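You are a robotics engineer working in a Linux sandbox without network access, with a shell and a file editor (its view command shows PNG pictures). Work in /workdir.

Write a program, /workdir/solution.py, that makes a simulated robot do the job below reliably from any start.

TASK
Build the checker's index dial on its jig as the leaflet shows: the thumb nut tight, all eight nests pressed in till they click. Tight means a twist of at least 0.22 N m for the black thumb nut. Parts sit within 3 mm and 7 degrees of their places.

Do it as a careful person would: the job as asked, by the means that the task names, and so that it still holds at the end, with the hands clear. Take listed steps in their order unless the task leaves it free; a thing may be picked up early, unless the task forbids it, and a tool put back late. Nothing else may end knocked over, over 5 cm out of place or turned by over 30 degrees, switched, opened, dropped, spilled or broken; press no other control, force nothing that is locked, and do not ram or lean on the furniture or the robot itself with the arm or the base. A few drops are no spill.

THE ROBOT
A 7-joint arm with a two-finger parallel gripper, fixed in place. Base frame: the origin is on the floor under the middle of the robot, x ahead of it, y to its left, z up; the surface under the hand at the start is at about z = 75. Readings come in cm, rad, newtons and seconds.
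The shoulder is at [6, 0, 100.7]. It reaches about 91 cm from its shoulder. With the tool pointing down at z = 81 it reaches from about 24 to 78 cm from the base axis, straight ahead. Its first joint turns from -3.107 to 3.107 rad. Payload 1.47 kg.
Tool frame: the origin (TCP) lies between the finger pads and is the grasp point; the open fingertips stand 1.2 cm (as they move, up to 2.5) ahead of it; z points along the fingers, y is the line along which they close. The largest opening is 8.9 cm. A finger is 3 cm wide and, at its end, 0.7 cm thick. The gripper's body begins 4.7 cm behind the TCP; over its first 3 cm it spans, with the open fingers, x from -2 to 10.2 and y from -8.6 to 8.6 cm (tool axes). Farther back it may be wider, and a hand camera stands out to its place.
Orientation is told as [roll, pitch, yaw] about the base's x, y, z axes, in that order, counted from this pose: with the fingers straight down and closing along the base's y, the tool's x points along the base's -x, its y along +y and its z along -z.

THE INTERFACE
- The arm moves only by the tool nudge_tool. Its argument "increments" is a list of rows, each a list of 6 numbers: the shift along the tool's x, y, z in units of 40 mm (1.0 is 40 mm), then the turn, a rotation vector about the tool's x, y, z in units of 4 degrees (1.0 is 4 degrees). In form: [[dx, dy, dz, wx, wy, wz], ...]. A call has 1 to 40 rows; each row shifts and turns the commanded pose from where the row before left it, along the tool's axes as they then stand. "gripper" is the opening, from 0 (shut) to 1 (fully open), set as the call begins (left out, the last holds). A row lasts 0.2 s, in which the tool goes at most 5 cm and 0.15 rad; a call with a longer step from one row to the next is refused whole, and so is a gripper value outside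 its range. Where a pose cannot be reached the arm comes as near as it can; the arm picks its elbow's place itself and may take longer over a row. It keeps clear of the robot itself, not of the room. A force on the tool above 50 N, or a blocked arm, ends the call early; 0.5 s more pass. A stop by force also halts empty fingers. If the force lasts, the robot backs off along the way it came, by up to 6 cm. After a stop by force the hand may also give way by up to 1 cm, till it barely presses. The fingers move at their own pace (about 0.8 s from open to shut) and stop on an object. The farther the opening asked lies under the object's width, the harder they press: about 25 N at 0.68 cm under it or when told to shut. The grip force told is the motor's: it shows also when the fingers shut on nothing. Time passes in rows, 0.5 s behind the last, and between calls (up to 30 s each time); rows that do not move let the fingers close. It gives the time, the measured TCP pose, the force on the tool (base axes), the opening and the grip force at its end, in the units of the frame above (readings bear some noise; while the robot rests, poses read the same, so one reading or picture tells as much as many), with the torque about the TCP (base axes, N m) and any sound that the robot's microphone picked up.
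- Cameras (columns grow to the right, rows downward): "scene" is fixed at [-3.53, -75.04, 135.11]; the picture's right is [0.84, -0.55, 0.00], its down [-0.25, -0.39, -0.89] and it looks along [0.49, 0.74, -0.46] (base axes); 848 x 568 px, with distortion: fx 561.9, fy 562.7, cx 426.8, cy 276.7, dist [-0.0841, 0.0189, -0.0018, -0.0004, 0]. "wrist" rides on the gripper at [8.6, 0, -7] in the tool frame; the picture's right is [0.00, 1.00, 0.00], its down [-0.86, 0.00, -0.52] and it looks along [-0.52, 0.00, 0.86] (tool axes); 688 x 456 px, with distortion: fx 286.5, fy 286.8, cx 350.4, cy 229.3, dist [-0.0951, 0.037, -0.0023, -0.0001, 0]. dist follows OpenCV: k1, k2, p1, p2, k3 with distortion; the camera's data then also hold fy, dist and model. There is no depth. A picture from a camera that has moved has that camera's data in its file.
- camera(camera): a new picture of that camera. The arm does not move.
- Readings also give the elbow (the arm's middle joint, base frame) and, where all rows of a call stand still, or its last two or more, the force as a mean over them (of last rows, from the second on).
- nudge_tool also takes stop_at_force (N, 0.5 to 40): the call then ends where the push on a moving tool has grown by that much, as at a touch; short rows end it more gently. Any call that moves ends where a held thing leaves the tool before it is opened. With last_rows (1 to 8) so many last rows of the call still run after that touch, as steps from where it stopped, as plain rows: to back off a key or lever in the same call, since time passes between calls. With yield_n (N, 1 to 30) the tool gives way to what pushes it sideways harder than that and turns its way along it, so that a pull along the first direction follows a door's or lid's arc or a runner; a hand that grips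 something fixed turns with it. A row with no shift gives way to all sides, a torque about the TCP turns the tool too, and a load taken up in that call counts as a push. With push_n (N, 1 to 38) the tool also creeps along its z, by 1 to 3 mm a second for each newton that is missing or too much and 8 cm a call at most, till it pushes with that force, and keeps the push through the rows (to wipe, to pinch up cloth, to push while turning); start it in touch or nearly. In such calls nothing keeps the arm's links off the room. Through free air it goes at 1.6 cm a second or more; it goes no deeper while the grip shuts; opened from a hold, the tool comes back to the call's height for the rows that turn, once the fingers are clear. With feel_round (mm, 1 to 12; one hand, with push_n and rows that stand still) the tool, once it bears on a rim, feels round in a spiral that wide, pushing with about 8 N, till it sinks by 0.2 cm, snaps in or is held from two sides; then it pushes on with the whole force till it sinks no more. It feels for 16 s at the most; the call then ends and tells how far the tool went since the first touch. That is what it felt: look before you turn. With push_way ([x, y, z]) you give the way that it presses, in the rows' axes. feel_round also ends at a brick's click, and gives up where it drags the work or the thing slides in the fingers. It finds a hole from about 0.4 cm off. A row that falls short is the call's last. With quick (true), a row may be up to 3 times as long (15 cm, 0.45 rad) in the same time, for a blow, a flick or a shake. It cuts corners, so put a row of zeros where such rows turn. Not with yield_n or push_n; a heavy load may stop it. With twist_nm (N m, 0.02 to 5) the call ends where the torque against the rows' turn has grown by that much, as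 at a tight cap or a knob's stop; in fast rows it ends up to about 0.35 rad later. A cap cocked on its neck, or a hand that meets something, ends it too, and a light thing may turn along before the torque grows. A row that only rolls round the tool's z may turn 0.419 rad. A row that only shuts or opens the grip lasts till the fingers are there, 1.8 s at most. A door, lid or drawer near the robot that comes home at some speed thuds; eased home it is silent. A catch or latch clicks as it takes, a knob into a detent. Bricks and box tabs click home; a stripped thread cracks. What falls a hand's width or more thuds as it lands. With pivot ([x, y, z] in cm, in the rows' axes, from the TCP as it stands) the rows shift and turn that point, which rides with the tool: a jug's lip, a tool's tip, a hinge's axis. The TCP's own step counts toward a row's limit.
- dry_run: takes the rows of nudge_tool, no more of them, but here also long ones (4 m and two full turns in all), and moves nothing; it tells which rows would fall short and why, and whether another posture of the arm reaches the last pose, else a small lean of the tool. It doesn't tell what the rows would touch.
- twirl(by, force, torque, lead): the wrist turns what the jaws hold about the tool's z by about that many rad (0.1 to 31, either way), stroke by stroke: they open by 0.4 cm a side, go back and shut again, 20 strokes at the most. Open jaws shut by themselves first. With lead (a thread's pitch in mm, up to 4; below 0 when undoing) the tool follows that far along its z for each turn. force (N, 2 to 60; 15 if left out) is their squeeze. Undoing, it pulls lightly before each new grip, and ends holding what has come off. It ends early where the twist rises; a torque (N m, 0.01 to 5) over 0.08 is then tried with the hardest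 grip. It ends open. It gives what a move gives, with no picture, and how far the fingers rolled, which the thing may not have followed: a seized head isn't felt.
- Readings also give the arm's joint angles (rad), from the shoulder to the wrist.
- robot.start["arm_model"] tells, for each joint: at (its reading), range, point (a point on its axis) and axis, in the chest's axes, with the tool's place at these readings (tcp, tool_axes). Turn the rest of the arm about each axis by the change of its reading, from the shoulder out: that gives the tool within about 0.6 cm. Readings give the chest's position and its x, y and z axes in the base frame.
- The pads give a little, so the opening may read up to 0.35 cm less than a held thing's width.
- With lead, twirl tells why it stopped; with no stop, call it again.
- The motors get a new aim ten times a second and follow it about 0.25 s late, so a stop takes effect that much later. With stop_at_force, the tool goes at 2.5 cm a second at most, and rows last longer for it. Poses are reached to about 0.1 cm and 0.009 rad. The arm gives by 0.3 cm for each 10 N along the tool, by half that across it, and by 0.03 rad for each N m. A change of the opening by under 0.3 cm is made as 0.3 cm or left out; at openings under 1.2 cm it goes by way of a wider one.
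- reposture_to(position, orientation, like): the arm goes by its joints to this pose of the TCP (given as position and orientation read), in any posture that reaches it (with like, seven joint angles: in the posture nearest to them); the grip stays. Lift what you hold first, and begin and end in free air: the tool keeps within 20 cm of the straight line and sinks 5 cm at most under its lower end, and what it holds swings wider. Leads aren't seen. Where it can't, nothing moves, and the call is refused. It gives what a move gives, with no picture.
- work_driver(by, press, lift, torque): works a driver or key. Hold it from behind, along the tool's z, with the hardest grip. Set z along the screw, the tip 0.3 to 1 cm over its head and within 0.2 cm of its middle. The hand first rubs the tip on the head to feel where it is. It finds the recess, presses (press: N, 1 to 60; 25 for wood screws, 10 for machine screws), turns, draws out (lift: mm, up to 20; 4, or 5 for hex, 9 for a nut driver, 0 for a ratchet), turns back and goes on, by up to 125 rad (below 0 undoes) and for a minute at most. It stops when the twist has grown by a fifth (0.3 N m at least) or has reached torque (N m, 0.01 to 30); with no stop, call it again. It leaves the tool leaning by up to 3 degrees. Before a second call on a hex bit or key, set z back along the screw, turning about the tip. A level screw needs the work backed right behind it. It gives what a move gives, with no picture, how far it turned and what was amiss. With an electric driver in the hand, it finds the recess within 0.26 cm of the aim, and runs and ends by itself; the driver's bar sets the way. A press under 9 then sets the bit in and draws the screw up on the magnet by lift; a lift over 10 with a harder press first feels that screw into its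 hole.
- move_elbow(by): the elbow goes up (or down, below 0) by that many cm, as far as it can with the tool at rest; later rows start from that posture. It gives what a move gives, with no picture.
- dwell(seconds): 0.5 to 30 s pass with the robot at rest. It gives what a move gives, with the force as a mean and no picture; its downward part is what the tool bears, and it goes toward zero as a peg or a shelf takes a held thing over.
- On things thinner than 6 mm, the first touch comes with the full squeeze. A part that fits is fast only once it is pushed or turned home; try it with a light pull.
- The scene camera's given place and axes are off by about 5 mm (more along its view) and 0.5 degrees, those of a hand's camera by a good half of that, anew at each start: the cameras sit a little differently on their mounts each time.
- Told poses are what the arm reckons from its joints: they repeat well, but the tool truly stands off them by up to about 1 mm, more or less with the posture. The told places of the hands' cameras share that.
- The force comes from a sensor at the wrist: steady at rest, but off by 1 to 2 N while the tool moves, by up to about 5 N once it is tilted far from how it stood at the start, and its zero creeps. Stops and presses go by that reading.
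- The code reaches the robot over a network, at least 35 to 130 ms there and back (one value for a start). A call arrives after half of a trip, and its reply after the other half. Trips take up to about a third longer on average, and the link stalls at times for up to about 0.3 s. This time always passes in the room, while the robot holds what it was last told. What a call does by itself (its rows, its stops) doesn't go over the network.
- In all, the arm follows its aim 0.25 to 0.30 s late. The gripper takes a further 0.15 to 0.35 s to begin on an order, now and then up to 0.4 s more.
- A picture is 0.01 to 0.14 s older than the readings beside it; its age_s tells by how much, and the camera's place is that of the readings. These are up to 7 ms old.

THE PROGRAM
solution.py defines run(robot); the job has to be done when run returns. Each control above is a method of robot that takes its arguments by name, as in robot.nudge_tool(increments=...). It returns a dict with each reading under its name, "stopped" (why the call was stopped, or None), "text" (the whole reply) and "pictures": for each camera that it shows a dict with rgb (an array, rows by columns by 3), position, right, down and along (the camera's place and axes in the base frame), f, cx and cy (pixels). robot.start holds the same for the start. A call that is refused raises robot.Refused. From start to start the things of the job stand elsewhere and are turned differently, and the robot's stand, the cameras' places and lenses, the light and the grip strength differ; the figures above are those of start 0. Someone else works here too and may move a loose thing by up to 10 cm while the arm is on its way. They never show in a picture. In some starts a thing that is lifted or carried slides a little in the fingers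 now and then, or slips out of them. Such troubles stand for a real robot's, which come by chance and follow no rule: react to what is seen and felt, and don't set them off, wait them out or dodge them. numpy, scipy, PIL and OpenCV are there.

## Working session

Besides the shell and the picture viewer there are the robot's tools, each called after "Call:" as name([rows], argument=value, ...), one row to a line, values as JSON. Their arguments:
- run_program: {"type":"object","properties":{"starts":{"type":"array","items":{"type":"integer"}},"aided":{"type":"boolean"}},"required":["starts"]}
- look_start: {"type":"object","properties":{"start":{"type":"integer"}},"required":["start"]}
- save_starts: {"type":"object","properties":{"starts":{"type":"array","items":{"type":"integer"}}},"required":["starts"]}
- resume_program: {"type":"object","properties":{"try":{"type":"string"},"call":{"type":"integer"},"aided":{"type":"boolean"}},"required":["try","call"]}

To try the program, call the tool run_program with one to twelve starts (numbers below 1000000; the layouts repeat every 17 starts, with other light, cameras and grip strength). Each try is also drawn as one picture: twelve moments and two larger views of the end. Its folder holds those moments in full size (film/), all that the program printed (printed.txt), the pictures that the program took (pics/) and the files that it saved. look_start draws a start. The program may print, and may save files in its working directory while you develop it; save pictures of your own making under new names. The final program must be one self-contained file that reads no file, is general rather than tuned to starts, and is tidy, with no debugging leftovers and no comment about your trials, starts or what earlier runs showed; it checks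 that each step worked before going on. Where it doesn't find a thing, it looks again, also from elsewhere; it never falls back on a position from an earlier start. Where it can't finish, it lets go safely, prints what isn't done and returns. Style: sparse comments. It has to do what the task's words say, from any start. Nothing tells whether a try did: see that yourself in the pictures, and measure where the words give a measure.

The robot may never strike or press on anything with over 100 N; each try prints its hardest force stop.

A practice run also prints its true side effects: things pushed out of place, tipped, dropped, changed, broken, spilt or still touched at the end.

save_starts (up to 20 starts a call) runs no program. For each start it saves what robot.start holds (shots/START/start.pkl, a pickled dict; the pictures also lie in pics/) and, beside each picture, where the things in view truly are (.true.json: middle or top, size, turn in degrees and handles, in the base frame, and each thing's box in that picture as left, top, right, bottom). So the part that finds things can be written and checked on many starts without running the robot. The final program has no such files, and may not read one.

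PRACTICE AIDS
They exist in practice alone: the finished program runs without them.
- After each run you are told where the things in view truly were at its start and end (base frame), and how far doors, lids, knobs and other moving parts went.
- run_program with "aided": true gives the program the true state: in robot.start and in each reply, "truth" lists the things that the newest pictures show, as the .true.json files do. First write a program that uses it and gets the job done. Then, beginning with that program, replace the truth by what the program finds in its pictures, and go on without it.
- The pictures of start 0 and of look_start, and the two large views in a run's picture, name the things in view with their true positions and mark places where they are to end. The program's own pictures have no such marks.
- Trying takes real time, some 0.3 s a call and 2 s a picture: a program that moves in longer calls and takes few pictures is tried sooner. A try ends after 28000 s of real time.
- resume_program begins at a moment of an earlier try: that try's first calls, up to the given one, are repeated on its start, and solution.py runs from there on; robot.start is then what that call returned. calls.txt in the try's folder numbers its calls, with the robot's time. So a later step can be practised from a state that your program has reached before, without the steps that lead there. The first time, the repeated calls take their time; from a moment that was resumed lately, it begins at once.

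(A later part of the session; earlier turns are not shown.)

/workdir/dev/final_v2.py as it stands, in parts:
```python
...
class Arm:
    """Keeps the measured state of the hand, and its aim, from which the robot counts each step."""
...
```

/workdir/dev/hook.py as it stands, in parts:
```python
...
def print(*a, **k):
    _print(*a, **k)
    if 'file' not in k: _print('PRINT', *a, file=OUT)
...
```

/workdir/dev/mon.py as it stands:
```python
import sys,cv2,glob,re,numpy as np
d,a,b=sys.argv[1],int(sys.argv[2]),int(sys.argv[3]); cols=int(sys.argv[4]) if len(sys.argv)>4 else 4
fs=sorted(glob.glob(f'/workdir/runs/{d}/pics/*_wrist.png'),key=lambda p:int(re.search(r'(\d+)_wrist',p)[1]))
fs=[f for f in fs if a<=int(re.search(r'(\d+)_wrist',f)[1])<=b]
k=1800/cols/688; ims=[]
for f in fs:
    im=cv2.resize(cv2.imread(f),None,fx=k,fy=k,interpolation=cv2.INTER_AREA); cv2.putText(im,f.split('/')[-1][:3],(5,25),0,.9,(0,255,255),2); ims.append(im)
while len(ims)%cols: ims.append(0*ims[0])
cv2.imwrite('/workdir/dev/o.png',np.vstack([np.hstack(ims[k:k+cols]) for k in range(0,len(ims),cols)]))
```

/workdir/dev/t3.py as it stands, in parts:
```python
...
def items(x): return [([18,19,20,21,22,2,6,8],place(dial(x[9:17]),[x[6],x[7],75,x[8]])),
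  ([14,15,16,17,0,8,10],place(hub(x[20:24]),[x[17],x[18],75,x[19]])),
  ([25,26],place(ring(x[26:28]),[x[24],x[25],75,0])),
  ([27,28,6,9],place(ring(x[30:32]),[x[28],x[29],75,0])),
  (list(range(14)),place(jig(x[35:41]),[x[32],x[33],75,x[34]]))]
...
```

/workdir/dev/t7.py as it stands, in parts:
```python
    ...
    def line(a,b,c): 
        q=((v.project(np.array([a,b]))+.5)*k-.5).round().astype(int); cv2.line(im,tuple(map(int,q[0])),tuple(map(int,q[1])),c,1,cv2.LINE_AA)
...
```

View /workdir/dev/o.png

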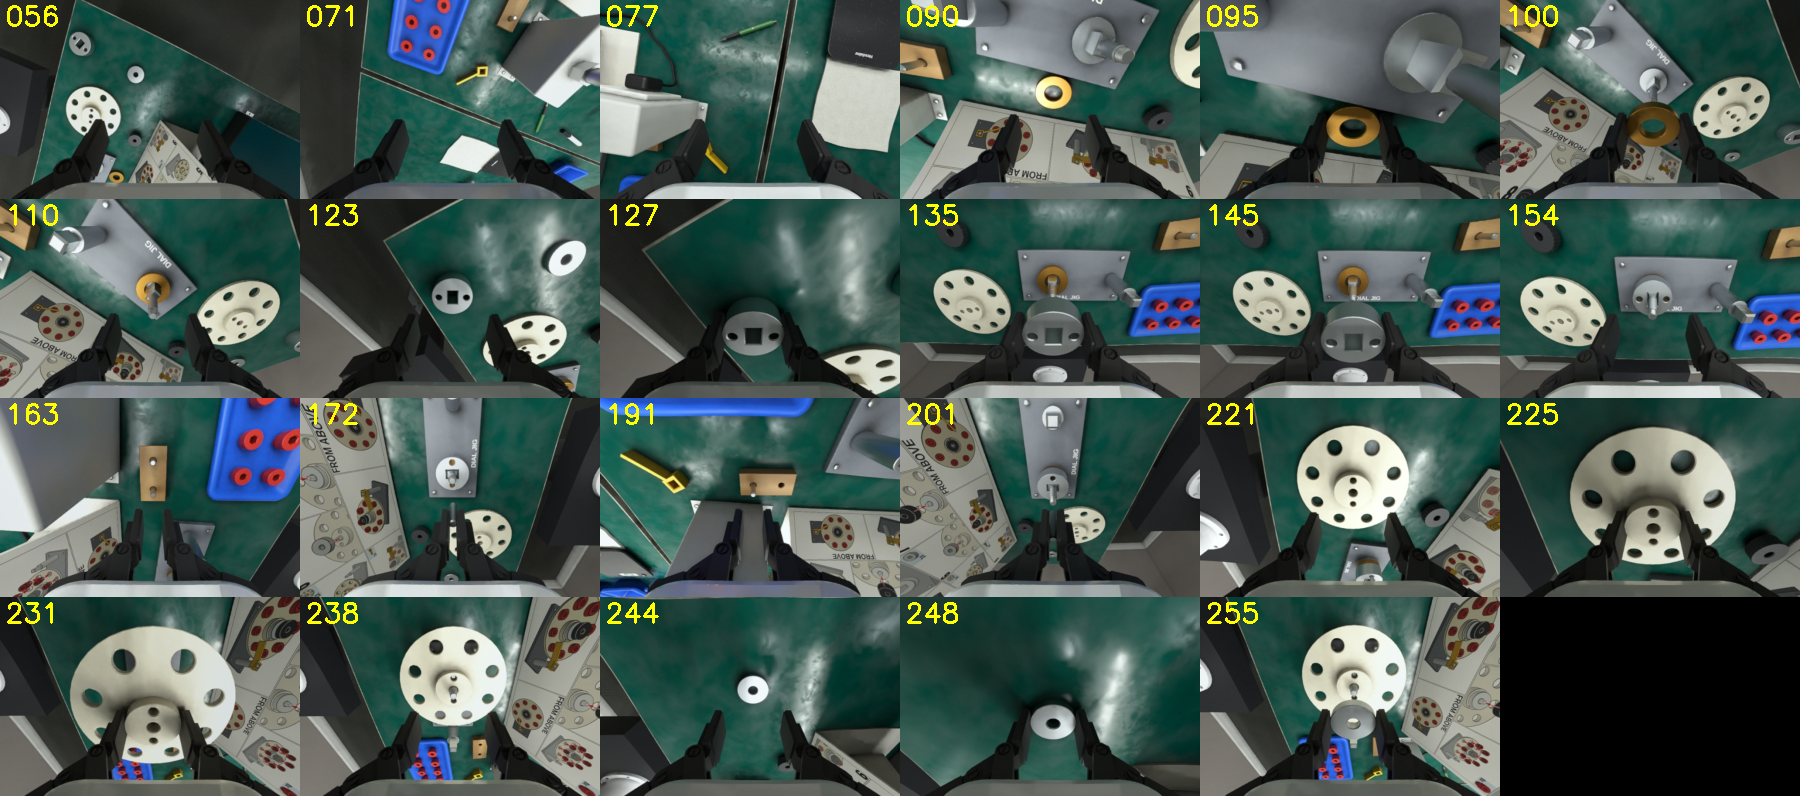

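```bash
cd /workdir && cat > solution.py <<'E'
def run(robot):
    print(robot.start['text'][:900])
E
```

```text
(no output)
```

Call:
resume_program(try="045_start14153", call=115)

```text
start 14153: the program ran to its end; ended at 195 s after 0 calls; force stops 0; side effects: id hub is still touched; picture: runs/046_start14153/film.png
truly, at the start (base frame, cm): bronze thrust ring middle [52.9, -3.5, 75.5], turned -93.0 degrees; dial hub middle [29.3, 34.9, 76.2], turned -23.0 degrees; index dial middle [37.8, 17.1, 76.1], turned -79.0 degrees; steel clamp ring middle [45.2, 33.5, 75.5], turned 3.0 degrees; steel dowel middle [52.4, -21.0, 77.4], turned -85.0 degrees; steel dowel middle [52.8, -25.4, 77.4], turned -85.0 degrees; yellow reject gate middle [51.8, -40.3, 76.0], turned 29.0 degrees; red nest middle [33.4, -24.8, 76.3], turned -86.0 degrees; red nest middle [33.8, -30.0, 76.3], turned -86.0 degrees; red nest middle [34.2, -35.2, 76.3], turned -86.0 degrees; red nest middle [34.6, -40.3, 76.3], turned -86.0 degrees; red nest middle [38.8, -24.4, 76.3], turned -86.0 degrees; red nest middle [39.2, -29.6, 76.3], turned -86.0 degrees; red nest middle [39.6, -34.8, 76.3], turned -86.0 degrees; red nest middle [40.0, -39.9, 76.3], turned -86.0 degrees; black thumb nut middle [52.8, 15.0, 76.1], turned 76.0 degrees
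truly, at the end (base frame, cm): bronze thrust ring middle [44.8, -1.0, 77.5], turned -60.0 degrees; dial hub middle [44.8, -1.0, 81.2], turned -90.0 degrees; index dial middle [37.8, 17.1, 76.1], turned -79.0 degrees; steel clamp ring middle [45.2, 33.5, 75.5], turned 3.0 degrees; yellow reject gate middle [51.8, -40.3, 76.0], turned 29.0 degrees; red nest middle [33.4, -24.8, 76.3], turned -86.0 degrees; red nest middle [33.8, -30.0, 76.3], turned -86.0 degrees; red nest middle [34.2, -35.2, 76.3], turned -86.0 degrees; red nest middle [34.6, -40.3, 76.3], turned -86.0 degrees; red nest middle [38.8, -24.4, 76.3], turned -86.0 degrees; red nest middle [39.2, -29.6, 76.3], turned -86.0 degrees; red nest middle [39.6, -34.8, 76.3], turned -86.0 degrees; red nest middle [40.0, -39.9, 76.3], turned -86.0 degrees; black thumb nut middle [52.8, 15.0, 76.1], turned 76.0 degrees; leaflet middle [67.3, 3.4, 88.3], turned -89.0 degrees; dowel holder middle [52.6, -23.2, 75.9], turned -85.0 degrees
t: 194.6
position: [44.7, -1.05, 82.51]
orientation: [-0.002, 0.011, -3.14]
ft_force: [0.0, 0.3, -1.1]
wrist_torque: [0.03, 0.06, 0.01]
finger_gap: 5.6
gripper_force: 26.4
joint angles: [0.161, -0.031, -0.19, 2.539, -0.005, 0.621, -0.026]
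elbow: [10.31, -0.28, 130.1]
joints allow a turn about the tool's z of: [2.967, -2.967]
chest position: [0.0, -0.0, 100.72]
chest axes: [[1.0, 0.0, 0.0], [0.0, 1.0, 0.0], [0.0, 0.0, 1.0]]
stopped in row 14: the force on the tool changed by as much as was asked; the commanded pose now lies on the row's line, as far along as the tool got
```

Call:
resume_program(try="045_start14153", call=116)

```text
start 14153: the program ran to its end; ended at 214 s after 0 calls; force stops 0; side effects: id hub is still touched; picture: runs/047_start14153/film.png
truly, at the start (base frame, cm): bronze thrust ring middle [52.9, -3.5, 75.5], turned -93.0 degrees; dial hub middle [29.3, 34.9, 76.2], turned -23.0 degrees; index dial middle [37.8, 17.1, 76.1], turned -79.0 degrees; steel clamp ring middle [45.2, 33.5, 75.5], turned 3.0 degrees; steel dowel middle [52.4, -21.0, 77.4], turned -85.0 degrees; steel dowel middle [52.8, -25.4, 77.4], turned -85.0 degrees; yellow reject gate middle [51.8, -40.3, 76.0], turned 29.0 degrees; red nest middle [33.4, -24.8, 76.3], turned -86.0 degrees; red nest middle [33.8, -30.0, 76.3], turned -86.0 degrees; red nest middle [34.2, -35.2, 76.3], turned -86.0 degrees; red nest middle [34.6, -40.3, 76.3], turned -86.0 degrees; red nest middle [38.8, -24.4, 76.3], turned -86.0 degrees; red nest middle [39.2, -29.6, 76.3], turned -86.0 degrees; red nest middle [39.6, -34.8, 76.3], turned -86.0 degrees; red nest middle [40.0, -39.9, 76.3], turned -86.0 degrees; black thumb nut middle [52.8, 15.0, 76.1], turned 76.0 degrees
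truly, at the end (base frame, cm): bronze thrust ring middle [44.8, -1.0, 77.5], turned -60.0 degrees; dial hub middle [44.8, -0.9, 79.2], turned -90.0 degrees; index dial middle [37.8, 17.1, 76.1], turned -79.0 degrees; steel clamp ring middle [45.2, 33.5, 75.5], turned 3.0 degrees; yellow reject gate middle [51.8, -40.3, 76.0], turned 29.0 degrees; red nest middle [33.4, -24.8, 76.3], turned -86.0 degrees; red nest middle [33.8, -30.0, 76.3], turned -86.0 degrees; red nest middle [34.2, -35.2, 76.3], turned -86.0 degrees; red nest middle [34.6, -40.3, 76.3], turned -86.0 degrees; red nest middle [38.8, -24.4, 76.3], turned -86.0 degrees; red nest middle [39.2, -29.6, 76.3], turned -86.0 degrees; red nest middle [39.6, -34.8, 76.3], turned -86.0 degrees; red nest middle [40.0, -39.9, 76.3], turned -86.0 degrees; black thumb nut middle [52.8, 15.0, 76.1], turned 76.0 degrees; leaflet middle [67.3, 3.4, 88.3], turned -89.0 degrees; nest tray middle [36.7, -32.4, 75.7], turned -86.0 degrees
t: 214.1
position: [44.77, -0.96, 79.89]
orientation: [0.009, 0.037, -3.133]
ft_force: [-0.6, -0.3, 10.2]
mean force: [-0.27, -0.57, 5.98]
wrist_torque: [-0.07, -0.04, 0.03]
finger_gap: 5.6
gripper_force: 26.3
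joint angles: [0.155, 0.033, -0.178, 2.576, -0.003, 0.497, -0.026]
elbow: [12.18, -0.01, 129.8]
joints allow a turn about the tool's z of: [2.967, -2.967]
the tool went since the first touch: [0.07, 0.08, -0.65]
chest position: [-0.02, -0.0, 100.72]
chest axes: [[1.0, 0.0, 0.0002], [0.0, 1.0, 0.0], [-0.0002, 0.0, 1.0]]
```

Call:
resume_program(try="045_start14153", call=117)

```text
start 14153: the program ran to its end; ended at 216 s after 0 calls; force stops 0; side effects: id hub is still touched; picture: runs/048_start14153/film.png
truly, at the start (base frame, cm): bronze thrust ring middle [52.9, -3.5, 75.5], turned -93.0 degrees; dial hub middle [29.3, 34.9, 76.2], turned -23.0 degrees; index dial middle [37.8, 17.1, 76.1], turned -79.0 degrees; steel clamp ring middle [45.2, 33.5, 75.5], turned 3.0 degrees; steel dowel middle [52.4, -21.0, 77.4], turned -85.0 degrees; steel dowel middle [52.8, -25.4, 77.4], turned -85.0 degrees; yellow reject gate middle [51.8, -40.3, 76.0], turned 29.0 degrees; red nest middle [33.4, -24.8, 76.3], turned -86.0 degrees; red nest middle [33.8, -30.0, 76.3], turned -86.0 degrees; red nest middle [34.2, -35.2, 76.3], turned -86.0 degrees; red nest middle [34.6, -40.3, 76.3], turned -86.0 degrees; red nest middle [38.8, -24.4, 76.3], turned -86.0 degrees; red nest middle [39.2, -29.6, 76.3], turned -86.0 degrees; red nest middle [39.6, -34.8, 76.3], turned -86.0 degrees; red nest middle [40.0, -39.9, 76.3], turned -86.0 degrees; black thumb nut middle [52.8, 15.0, 76.1], turned 76.0 degrees
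truly, at the end (base frame, cm): bronze thrust ring middle [44.8, -1.0, 77.5], turned -60.0 degrees; dial hub middle [44.5, -0.9, 81.5], turned -90.0 degrees; index dial middle [37.8, 17.1, 76.1], turned -79.0 degrees; steel clamp ring middle [45.2, 33.5, 75.5], turned 3.0 degrees; yellow reject gate middle [51.8, -40.3, 76.0], turned 29.0 degrees; red nest middle [33.4, -24.8, 76.3], turned -86.0 degrees; red nest middle [33.8, -30.0, 76.3], turned -86.0 degrees; red nest middle [34.2, -35.2, 76.3], turned -86.0 degrees; red nest middle [34.6, -40.3, 76.3], turned -86.0 degrees; red nest middle [38.8, -24.4, 76.3], turned -86.0 degrees; red nest middle [39.2, -29.6, 76.3], turned -86.0 degrees; red nest middle [39.6, -34.8, 76.3], turned -86.0 degrees; red nest middle [40.0, -39.9, 76.3], turned -86.0 degrees; black thumb nut middle [52.8, 15.0, 76.1], turned 76.0 degrees; leaflet middle [67.3, 3.4, 88.3], turned -89.0 degrees; dowel holder middle [52.6, -23.2, 75.9], turned -85.0 degrees
t: 216.1
position: [44.4, -0.89, 82.21]
orientation: [0.005, 0.025, -3.133]
ft_force: [0.2, -0.1, -1.1]
wrist_torque: [0.01, 0.03, 0.01]
finger_gap: 5.6
gripper_force: 26.0
joint angles: [0.154, -0.04, -0.176, 2.564, -0.021, 0.592, -0.014]
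elbow: [10.11, -0.28, 130.2]
joints allow a turn about the tool's z of: [2.967, -2.967]
chest position: [0.0, -0.0, 100.72]
chest axes: [[1.0, 0.0, 0.0], [0.0, 1.0, 0.0], [0.0, 0.0, 1.0]]
```

```bash
cd /workdir && cp dev/final_v2.py solution.py
```

```text
(no output)
```

```bash
cd /workdir && awk '$1>360{printf "%s:%s:%.1f ", $1, substr($4,1,1), $2-p} {p=$2}' runs/045_start14153/calls.txt | fold -w 220; echo; cp dev/final_v2.py solution.py; cat >> solution.py <<'E'


_call = Arm.call
_n = [0]
def _logged(self, control, **a):
    import traceback
    before = self.state.copy()
    _call(self, control, **a)
    s = self.reply['stopped'] or ''
    if s and 'as much as was asked' not in s and 'torque asked' not in s and control != 'twirl' or '50' in s:
        print(self.reply['t'], [f.name for f in traceback.extract_stack()[-6:-1]], {k: v for k, v in a.items() if k != 'increments'}, before.round(2), self.state.round(2), self.reply['ft_force'], s[:200])
Arm.call = _logged
E
```

```text
361:n:1.4 362:n:1.6 363:r:1.2 364:r:1.2 365:r:1.3 366:r:1.2 367:r:1.3 368:c:0.0 369:n:0.9 370:n:3.6 371:n:2.0 372:c:0.0 373:n:1.9 374:n:1.2 375:r:1.2 376:r:1.3 377:r:1.2 378:r:1.2 379:r:1.3 380:n:2.3 381:r:1.0 382:n:1.4 
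383:n:1.3 384:r:1.1 385:c:0.0 386:n:1.5 387:n:3.0 388:n:8.8 389:n:1.2 390:n:1.6 391:n:1.0 392:n:1.4 393:n:0.9 394:n:1.4 395:n:4.3 396:n:3.6 397:n:2.0 398:n:1.1 399:n:2.0 400:c:0.0 401:n:1.9 402:n:1.2 403:n:2.3 404:r:1.9 
405:n:1.5 406:r:1.1 407:c:0.0 408:n:0.8 409:n:3.9 410:n:2.0 411:c:0.0 412:n:1.9 413:n:1.2 414:n:1.8 415:n:1.6 416:r:1.3 417:n:1.2 418:c:0.1 419:n:1.4 420:n:3.1 421:n:2.7 422:n:1.3 423:n:1.4 424:n:1.0 425:n:1.8 426:n:1.1 
427:n:1.2 428:n:4.4 429:n:3.6 430:n:2.0 431:n:1.1 432:n:2.0 433:c:0.0 434:n:1.9 435:n:1.2 436:n:2.3 437:r:1.9 438:n:1.5 439:r:1.1 440:c:0.0 441:n:0.9 442:n:3.8 443:n:2.0 444:c:0.0 445:n:1.9 446:n:1.2 447:n:1.6 448:n:1.4 
449:r:1.2 450:n:1.4 451:r:1.2 452:c:0.0 453:n:1.5 454:n:2.8 455:n:1.2 456:n:1.5 457:n:1.0 458:n:1.4 459:n:0.8 460:n:1.3 461:n:4.3 462:n:3.7 463:n:2.0 464:n:1.1 465:n:1.8 466:c:0.0 467:n:1.9 468:n:1.2 469:n:1.6 470:r:1.2 
471:n:2.3 472:c:0.0 473:n:1.7 474:n:3.8 475:n:1.9 476:c:0.1 477:n:1.8 478:n:1.2 479:n:1.5 480:n:1.4 481:n:1.4 482:c:0.0 483:n:1.5 484:n:2.9 485:n:2.7 486:n:1.2 487:n:1.4 488:n:1.0 489:n:1.4 490:n:0.9 491:n:1.2 492:n:4.4 
493:n:3.6 494:n:2.0 495:n:1.1 496:n:1.8 497:c:0.1 498:n:2.0 499:n:1.4 500:n:2.3 501:n:1.4 502:r:1.8 503:c:0.1 504:n:0.8 505:n:3.9 506:n:2.0 507:c:0.0 508:n:1.9 509:n:1.2 510:n:1.6 511:n:1.6 512:r:1.3 513:c:0.0 514:n:1.8 
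515:n:3.1 516:n:2.6 517:n:1.2 518:n:1.5 519:n:1.0 520:c:0.0 521:n:1.0 522:n:2.1 523:n:1.2 524:n:2.0 525:r:1.9 526:c:0.0 527:n:1.0 528:n:3.8 529:n:2.0 530:c:0.1 531:n:1.8 532:n:1.2 533:n:1.6 534:n:1.6 535:n:1.7 536:n:1.6 
537:n:1.6 538:r:1.2 539:r:1.1 540:r:1.1 541:r:1.1 542:r:1.1 543:n:1.7 544:r:1.2 545:n:1.6 546:c:0.0 547:n:1.4 548:n:6.9 549:n:1.2 550:n:1.5 551:n:1.0 552:c:0.0 553:n:1.3 554:n:1.4 
```

Call:
run_program(starts=[14153,232], aided=true)

```text
start 14153: the program ran to its end; ended at 1047 s after 587 calls; force stops 0; side effects: none; picture: runs/049_start14153/film.png
truly, at the start (base frame, cm): bronze thrust ring middle [52.9, -3.5, 75.5], turned -93.0 degrees; dial hub middle [29.3, 34.9, 76.2], turned -23.0 degrees; index dial middle [37.8, 17.1, 76.1], turned -79.0 degrees; steel clamp ring middle [45.2, 33.5, 75.5], turned 3.0 degrees; steel dowel middle [52.4, -21.0, 77.4], turned -85.0 degrees; steel dowel middle [52.8, -25.4, 77.4], turned -85.0 degrees; yellow reject gate middle [51.8, -40.3, 76.0], turned 29.0 degrees; red nest middle [33.4, -24.8, 76.3], turned -86.0 degrees; red nest middle [33.8, -30.0, 76.3], turned -86.0 degrees; red nest middle [34.2, -35.2, 76.3], turned -86.0 degrees; red nest middle [34.6, -40.3, 76.3], turned -86.0 degrees; red nest middle [38.8, -24.4, 76.3], turned -86.0 degrees; red nest middle [39.2, -29.6, 76.3], turned -86.0 degrees; red nest middle [39.6, -34.8, 76.3], turned -86.0 degrees; red nest middle [40.0, -39.9, 76.3], turned -86.0 degrees; black thumb nut middle [52.8, 15.0, 76.1], turned 76.0 degrees
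truly, at the end (base frame, cm): bronze thrust ring middle [44.9, -1.0, 77.5], turned -62.0 degrees; index dial middle [44.8, -1.0, 81.5], turned -90.0 degrees; steel clamp ring middle [44.8, -1.0, 83.1], turned 3.0 degrees; yellow reject gate middle [43.7, -9.2, 83.7], turned -90.0 degrees; red nest middle [50.7, -3.5, 81.4], turned -41.0 degrees; red nest middle [47.3, 4.9, 81.4], turned -39.0 degrees; red nest middle [38.9, 1.4, 81.4], turned -70.0 degrees; red nest middle [42.3, -6.9, 81.4], turned -85.0 degrees; red nest middle [47.2, -6.9, 81.4], turned -70.0 degrees; red nest middle [50.7, 1.4, 81.4], turned -85.0 degrees; red nest middle [42.4, 4.9, 81.4], turned -114.0 degrees; red nest middle [38.9, -3.5, 81.4], turned 6.0 degrees; black thumb nut middle [44.8, -1.0, 84.7], turned -37.0 degrees; dowel holder middle [52.6, -23.2, 75.9], turned -85.0 degrees; nest tray middle [36.7, -32.4, 75.7], turned -86.0 degrees; leaflet middle [67.3, 3.4, 88.3], turned -89.0 degrees
214.2 ['<lambda>', 'mount', 'insert', 'slide_home', 'press'] {'push_n': 14, 'push_way': [-0.01899885685396732, -0.0049990766976028885, 0.9998070077121952], 'feel_round': 4} [ 4.481e+01 -1.070e+00  8.261e+01  3.150e+00  2.000e-02  0.000e+00] [ 4.481e+01 -1.040e+00  8.021e+01  3.140e+00  3.000e-02  0.000e+00] [-0.2, 0.3, 0.6] stopped in row 3: it sank and bears again, or is held from two sides; the commanded pose is now the measured one
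1040.6 ['<lambda>', 'mount', 'insert', 'slide_home', 'press'] {'push_n': 14, 'push_way': [0.13062563953108342, -0.002974290829997686, 0.9914273023732774], 'feel_round': 4} [ 44.73 -11.8   87.96   4.73  -0.13   0.  ] [ 44.74 -11.69  85.96   4.73  -0.13   0.  ] [0.4, 0.5, -0.1] stopped in row 3: it sank and bears again, or is held from two sides; the commanded pose is now the measured one
The index dial is built.

start 232: the program ran to its end; ended at 1047 s after 550 calls; force stops 0; side effects: none; picture: runs/049_start232/film.png
truly, at the start (base frame, cm): bronze thrust ring middle [43.2, 47.6, 75.5], turned -147.0 degrees; dial hub middle [38.2, 56.1, 76.2], turned 145.0 degrees; index dial middle [23.3, 48.3, 76.1], turned 55.0 degrees; steel clamp ring middle [23.2, 69.4, 75.5], turned -62.0 degrees; steel dowel middle [68.6, 26.0, 77.4], turned -34.0 degrees; steel dowel middle [72.3, 23.6, 77.4], turned -34.0 degrees; yellow reject gate middle [70.1, 41.0, 76.0], turned -172.0 degrees; red nest middle [54.8, 18.0, 76.3], turned -61.0 degrees; red nest middle [57.3, 13.5, 76.3], turned -61.0 degrees; red nest middle [59.9, 9.0, 76.3], turned -61.0 degrees; red nest middle [62.5, 4.4, 76.3], turned -61.0 degrees; red nest middle [59.5, 20.7, 76.3], turned -61.0 degrees; red nest middle [62.0, 16.1, 76.3], turned -61.0 degrees; red nest middle [64.6, 11.6, 76.3], turned -61.0 degrees; red nest middle [67.2, 7.1, 76.3], turned -61.0 degrees; black thumb nut middle [8.8, 57.7, 76.1], turned -82.0 degrees
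truly, at the end (base frame, cm): index dial middle [46.5, 38.1, 81.5], turned 133.0 degrees; steel clamp ring middle [46.6, 38.1, 83.1], turned -62.0 degrees; yellow reject gate middle [51.6, 31.5, 83.7], turned -45.0 degrees; red nest middle [52.5, 40.4, 81.4], turned -3.0 degrees; red nest middle [44.3, 44.1, 81.4], turned -8.0 degrees; red nest middle [40.6, 35.8, 81.4], turned -92.0 degrees; red nest middle [43.9, 32.3, 81.4], turned -78.0 degrees; red nest middle [52.4, 35.5, 81.4], turned -33.0 degrees; red nest middle [49.2, 43.9, 81.4], turned -47.0 degrees; red nest middle [40.7, 40.7, 81.4], turned -72.0 degrees; red nest middle [48.8, 32.1, 81.4], turned -47.0 degrees; black thumb nut middle [46.5, 38.0, 84.7], turned -108.0 degrees; nest tray middle [61.0, 12.6, 75.7], turned -61.0 degrees
gate on the post: the fingers did not close on the part
The index dial is built.
```

```bash
cd /workdir && cp dev/final_v2.py solution.py; ls runs/045_start232/pics | grep png | tail -60 | tr '\n' ' '
```

```text
639_wrist.png 646_wrist.png 653_wrist.png 662_wrist.png 673_wrist.png 677_wrist.png 682_wrist.png 691_wrist.png 695_wrist.png 701_wrist.png 705_wrist.png 711_wrist.png 717_wrist.png 722_wrist.png 726_wrist.png 732_wrist.png 739_wrist.png 746_wrist.png 751_wrist.png 755_wrist.png 760_wrist.png 772_wrist.png 780_wrist.png 785_wrist.png 791_wrist.png 799_wrist.png 803_wrist.png 807_wrist.png 823_wrist.png 827_wrist.png 829_wrist.png 831_wrist.png 833_wrist.png 835_wrist.png 846_wrist.png 851_wrist.png 854_wrist.png 864_wrist.png 871_wrist.png 878_wrist.png 882_wrist.png 888_wrist.png 892_wrist.png 897_wrist.png 901_wrist.png 907_wrist.png 913_wrist.png 916_wrist.png 923_wrist.png 928_wrist.png 932_wrist.png 938_wrist.png 951_wrist.png 958_wrist.png 963_wrist.png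 969_wrist.png 973_wrist.png 977_wrist.png 981_wrist.png 988_wrist.png 
```

```bash
cd /workdir && cat > solution.py <<'E'
def run(robot):
    print([line for line in robot.start['text'].split('\n') if not line.startswith(('chest', 'joint', 'elbow'))])
E
ls runs/045_start232/pics | grep png | sed 's/_wrist.png//' | tr '\n' ' '; python dev/mon.py 045_start232 780 951 6
```

```text
000_scene.png 000 008 013 017 022 031 034 040 046 052 058 065 073 080 085 090 095 1003 1008 1012 1017 101 1032 1038 1042 1052 1058 110 115 125 131 135 140 148 153 157 164 172 181 190 217 228 247 251 257 260 265 268 273 282 291 295 299 309 324 333 336 341 348 355 360 364 369 376 382 386 392 413 418 422 427 442 447 451 457 472 477 481 488 503 508 512 519 534 540 544 550 565 570 574 579 595 601 605 611 627 630 637 639 646 653 662 673 677 682 691 695 701 705 711 717 722 726 732 739 746 751 755 760 772 780 785 791 799 803 807 823 827 829 831 833 835 846 851 854 864 871 878 882 888 892 897 901 907 913 916 923 928 932 938 951 958 963 969 973 977 981 988 
```

Call:
resume_program(try="045_start14153", call=124)

```text
start 14153: the program ran to its end; ended at 235 s after 0 calls; force stops 1, the hardest at 50 N; side effects: id hub is still touched; picture: runs/050_start14153/film.png
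truly, at the start (base frame, cm): bronze thrust ring middle [52.9, -3.5, 75.5], turned -93.0 degrees; dial hub middle [29.3, 34.9, 76.2], turned -23.0 degrees; index dial middle [37.8, 17.1, 76.1], turned -79.0 degrees; steel clamp ring middle [45.2, 33.5, 75.5], turned 3.0 degrees; steel dowel middle [52.4, -21.0, 77.4], turned -85.0 degrees; steel dowel middle [52.8, -25.4, 77.4], turned -85.0 degrees; yellow reject gate middle [51.8, -40.3, 76.0], turned 29.0 degrees; red nest middle [33.4, -24.8, 76.3], turned -86.0 degrees; red nest middle [33.8, -30.0, 76.3], turned -86.0 degrees; red nest middle [34.2, -35.2, 76.3], turned -86.0 degrees; red nest middle [34.6, -40.3, 76.3], turned -86.0 degrees; red nest middle [38.8, -24.4, 76.3], turned -86.0 degrees; red nest middle [39.2, -29.6, 76.3], turned -86.0 degrees; red nest middle [39.6, -34.8, 76.3], turned -86.0 degrees; red nest middle [40.0, -39.9, 76.3], turned -86.0 degrees; black thumb nut middle [52.8, 15.0, 76.1], turned 76.0 degrees
truly, at the end (base frame, cm): bronze thrust ring middle [44.8, -1.0, 77.5], turned -60.0 degrees; dial hub middle [44.8, -1.0, 79.2], turned -89.0 degrees; index dial middle [37.8, 17.1, 76.1], turned -79.0 degrees; steel clamp ring middle [45.2, 33.5, 75.5], turned 3.0 degrees; yellow reject gate middle [51.8, -40.3, 76.0], turned 29.0 degrees; red nest middle [33.4, -24.8, 76.3], turned -86.0 degrees; red nest middle [33.8, -30.0, 76.3], turned -86.0 degrees; red nest middle [34.2, -35.2, 76.3], turned -86.0 degrees; red nest middle [34.6, -40.3, 76.3], turned -86.0 degrees; red nest middle [38.8, -24.4, 76.3], turned -86.0 degrees; red nest middle [39.2, -29.6, 76.3], turned -86.0 degrees; red nest middle [39.6, -34.8, 76.3], turned -86.0 degrees; red nest middle [40.0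, -39.9, 76.3], turned -86.0 degrees; black thumb nut middle [52.8, 15.0, 76.1], turned 76.0 degrees; leaflet middle [67.3, 3.4, 88.3], turned -89.0 degrees; nest tray middle [36.7, -32.4, 75.7], turned -86.0 degrees
['t: 235.1', 'position: [44.77, -1.01, 79.73]', 'orientation: [0.007, 0.045, -3.126]', 'ft_force: [-0.2, 0.0, 0.3]', 'mean force: [-1.69, 0.29, 2.74]', 'wrist_torque: [0.02, -0.05, 0.0]', 'finger_gap: 5.6', 'gripper_force: 25.6', 'the tool went since the first touch: [-0.02, 0.04, -2.18]', 'stops so far: 1, the hardest at 50 N', 'stopped in row 3: the force on the tool passed its limit at 50 N (the readings are from after the stop); the commanded pose is now the measured one']
```

View /workdir/dev/o.png

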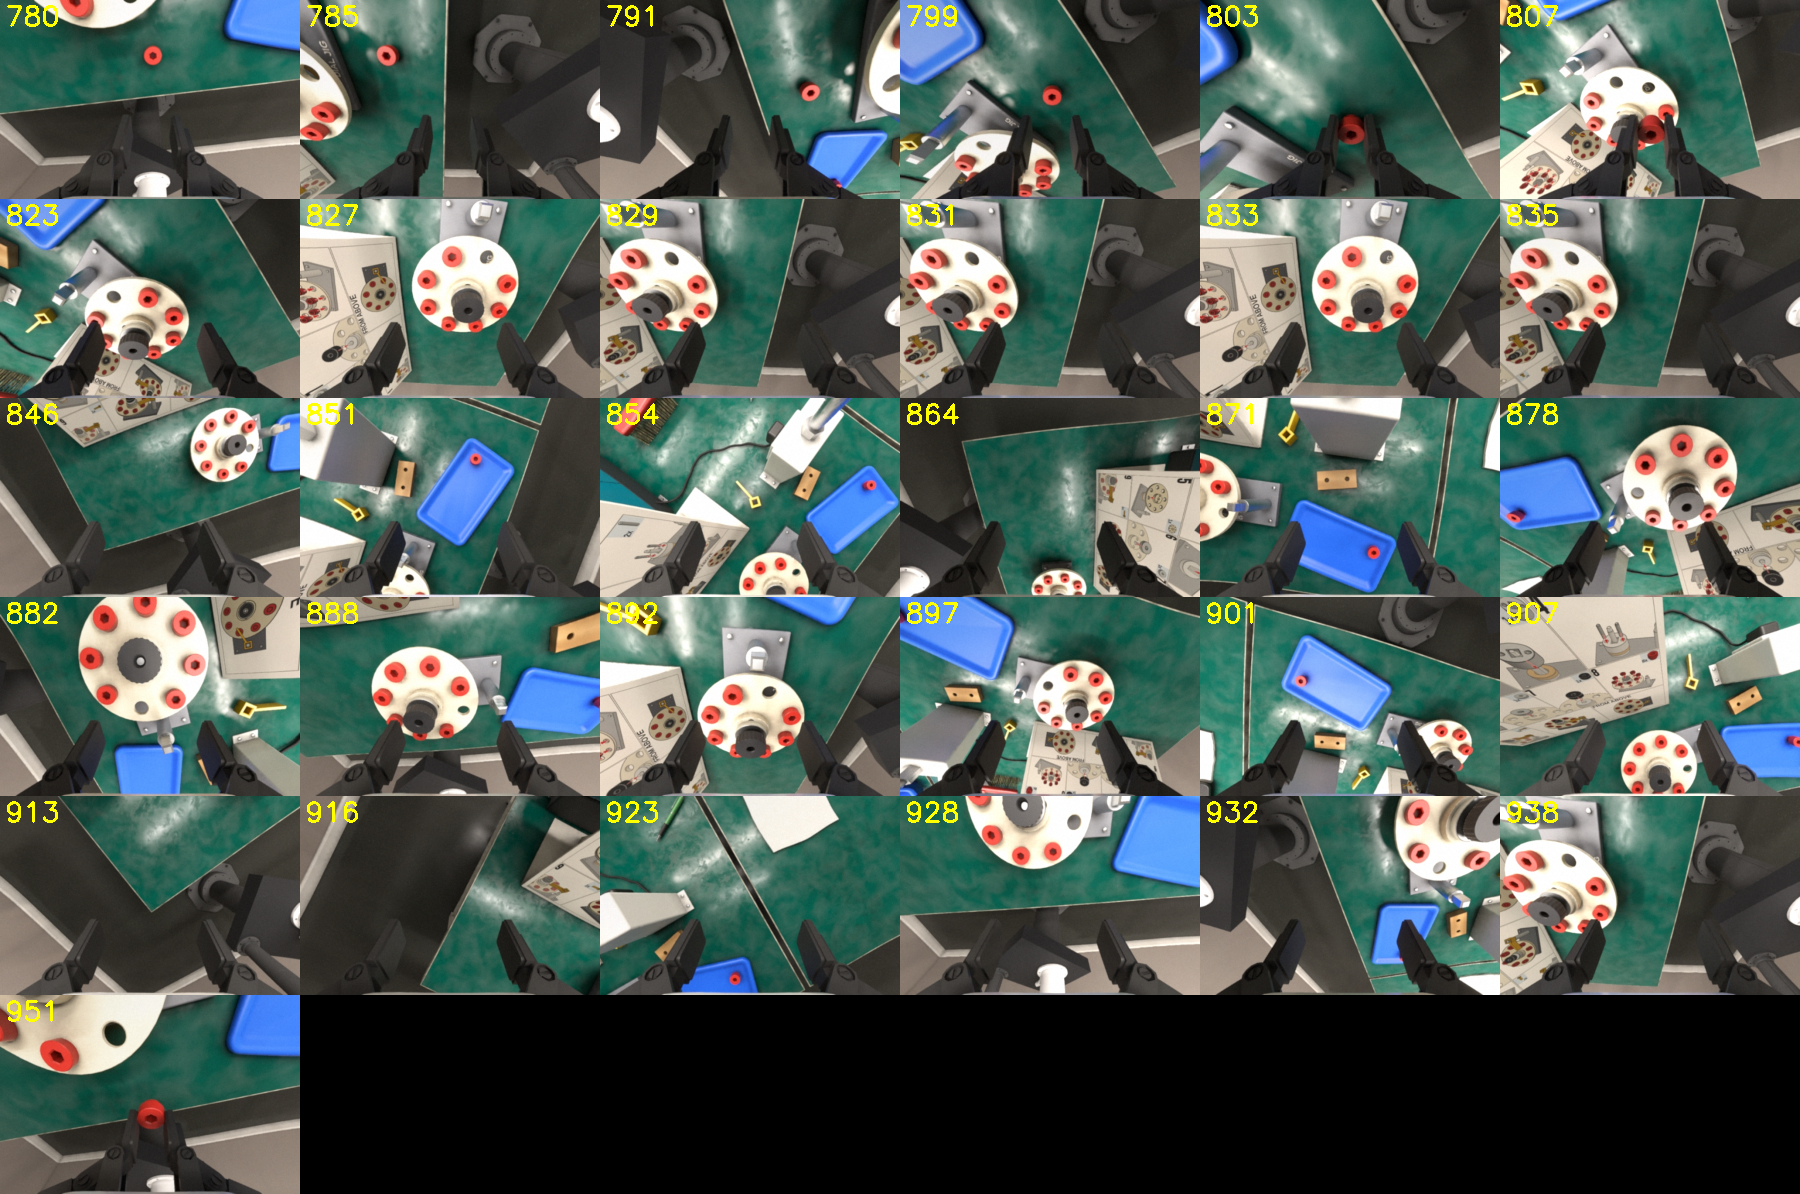

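```bash
cd /workdir && cp dev/final_v2.py solution.py; python - <<'E'
import cv2,numpy as np
d='/workdir/runs/045_start232/pics/'
def crop(n,x,y,h=110):
    im=cv2.imread(f'{d}{n}_wrist.png'); im=cv2.copyMakeBorder(im,h,h,h,h,0)
    c=cv2.resize(im[y:y+2*h,x:x+2*h],(450,450),interpolation=cv2.INTER_CUBIC); cv2.putText(c,str(n),(5,25),0,.9,(0,255,255),2); return c
a=[crop(803,345,290),crop(807,330,270),crop(823,320,270),crop(827,385,200)]
b=[crop(829,160,190),crop(882,330,160,150),crop(928,280,100,130),crop(932,560,100,130)]
cv2.imwrite('/workdir/dev/o2.png',np.vstack([np.hstack(a),np.hstack(b)]))
E
python dev/mon.py 045_start232 951 1060 6; cp dev/o.png dev/o3.png; python dev/mon.py 045_start232 595 662 6
```

```text
(no output)
```

View /workdir/dev/o2.png

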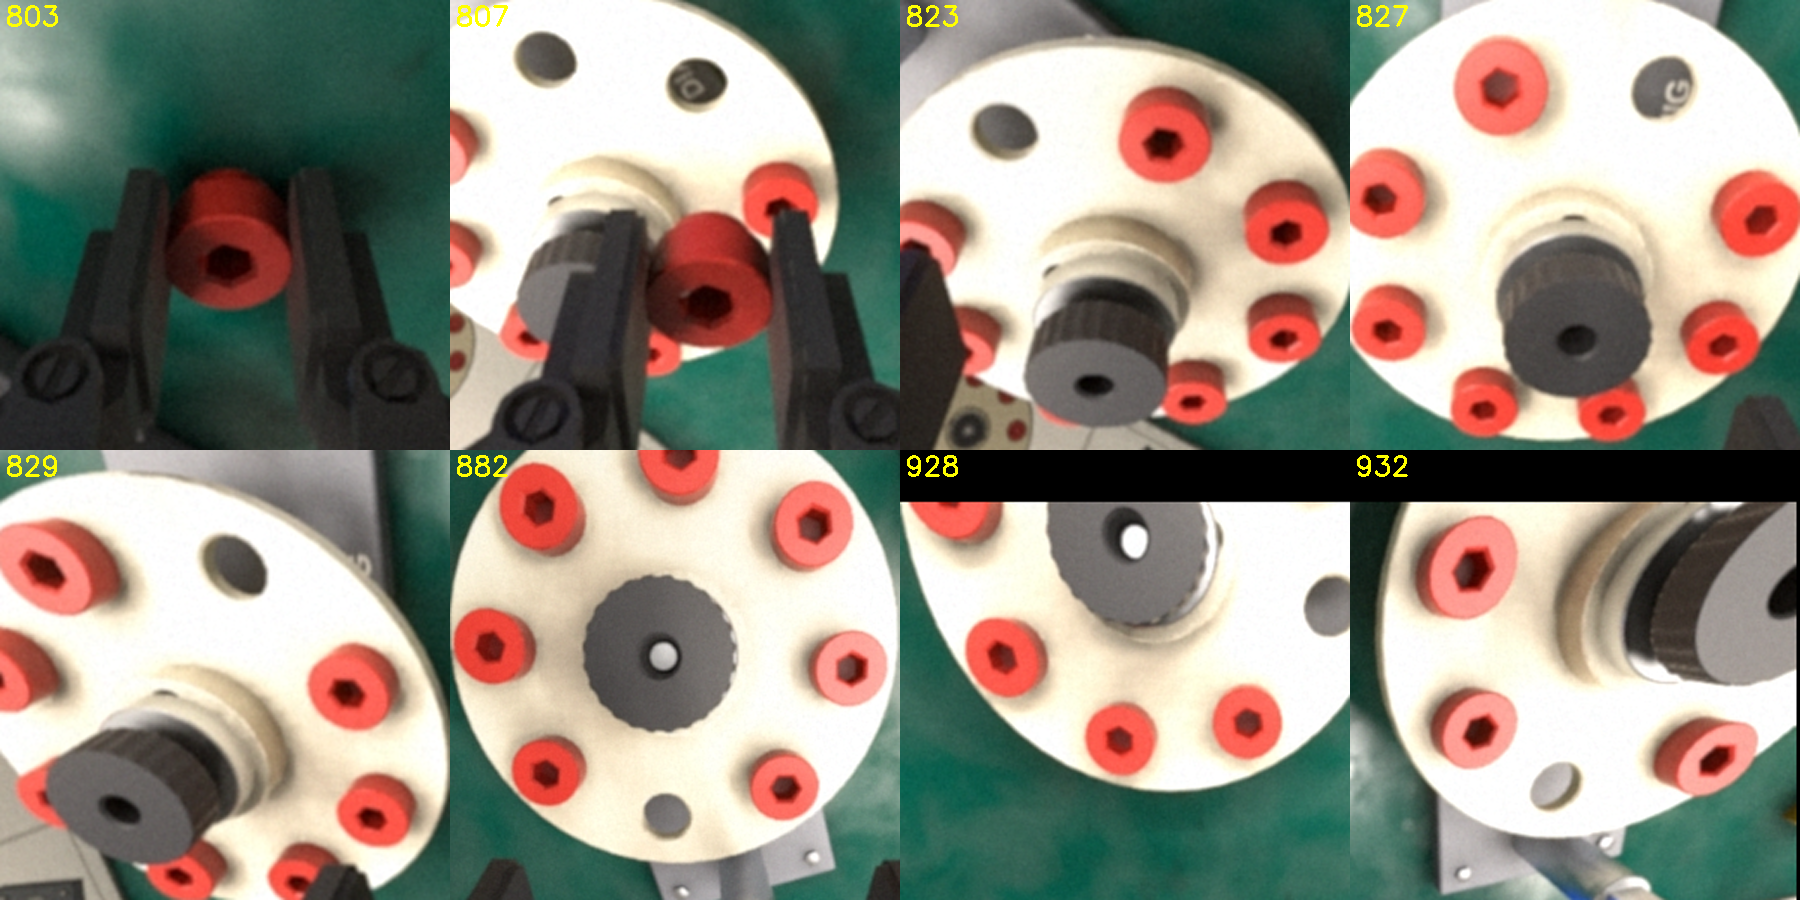

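View /workdir/dev/o3.png

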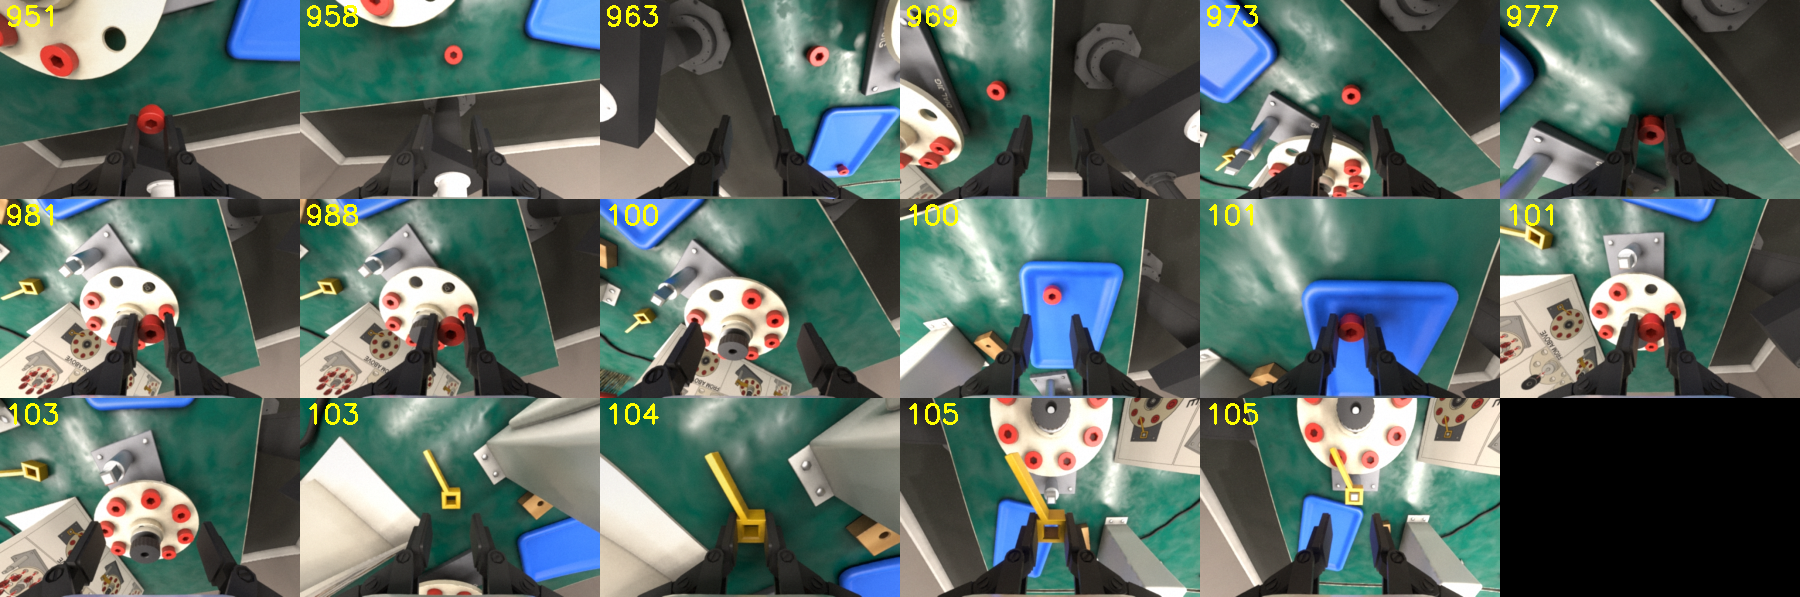

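View /workdir/dev/o.png

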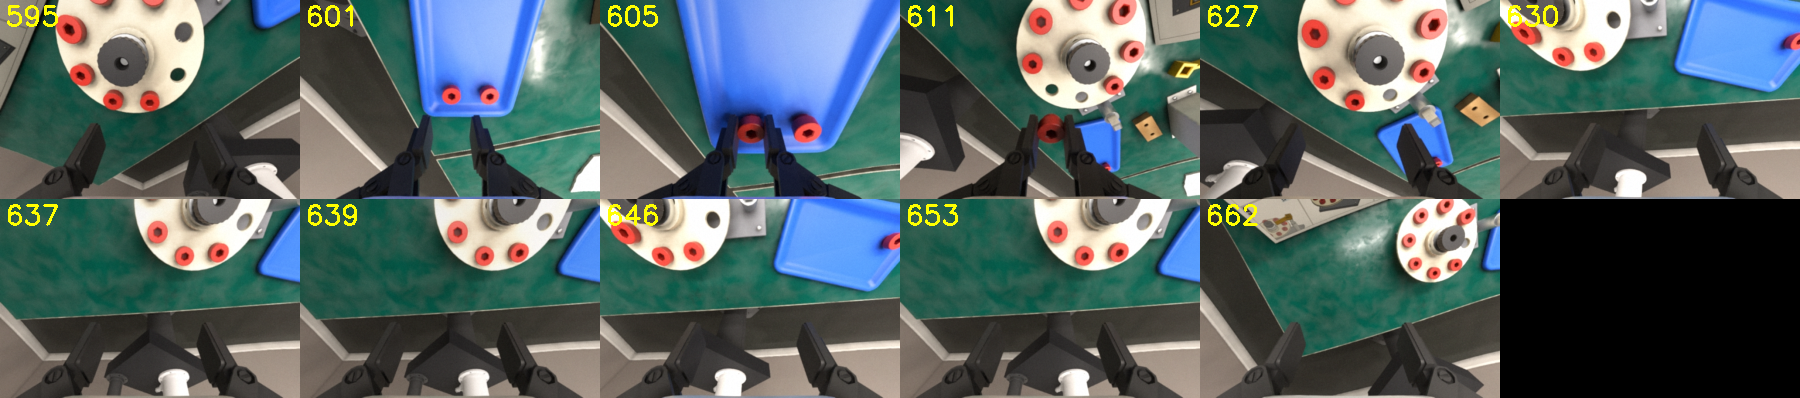

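Call:
save_starts(starts=[232])

```text
shots/232: start.pkl, pics/000_scene.true.json, pics/000_wrist.true.json
```

```bash
cd /workdir && cat runs/045_start232/pics/627_wrist.json; ls runs/045_start232/pics | grep json | wc -l; ls runs/045_start232/pics | grep png | wc -l; ls dev/*.py | tr '\n' ' '
```

```text
{"position": [44.15, 40.85, 96.33], "right": [0.9992, -0.0393, -0.0001], "down": [-0.0334, -0.8529, 0.521], "along": [-0.0205, -0.5205, -0.8536], "f": 286.5, "cx": 350.4, "cy": 229.3, "fy": 286.8, "dist": [-0.0951, 0.037, -0.0023, -0.0001, 0], "model": "radial", "age_s": 0.043}159
159
dev/base.py dev/cam.py dev/drop_all.py dev/drop_some.py dev/ed.py dev/ends.py dev/final_v1.py dev/final_v2.py dev/hook.py dev/kin.py dev/lg.py dev/miss.py dev/mon.py dev/mont.py dev/sol.py dev/t1.py dev/t10.py dev/t11.py dev/t12.py dev/t13.py dev/t14.py dev/t15.py dev/t16.py dev/t17.py dev/t18.py dev/t19.py dev/t2.py dev/t20.py dev/t21.py dev/t22.py dev/t23.py dev/t24.py dev/t25.py dev/t26.py dev/t27.py dev/t28.py dev/t29.py dev/t3.py dev/t30.py dev/t31.py dev/t32.py dev/t33.py dev/t34.py dev/t35.py dev/t36.py dev/t37.py dev/t38.py dev/t39.py dev/t4.py dev/t40.py dev/t41.py dev/t42.py dev/t43.py dev/t44.py dev/t5.py dev/t50.py dev/t51.py dev/t6.py dev/t7.py dev/t8.py dev/t9.py 
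```

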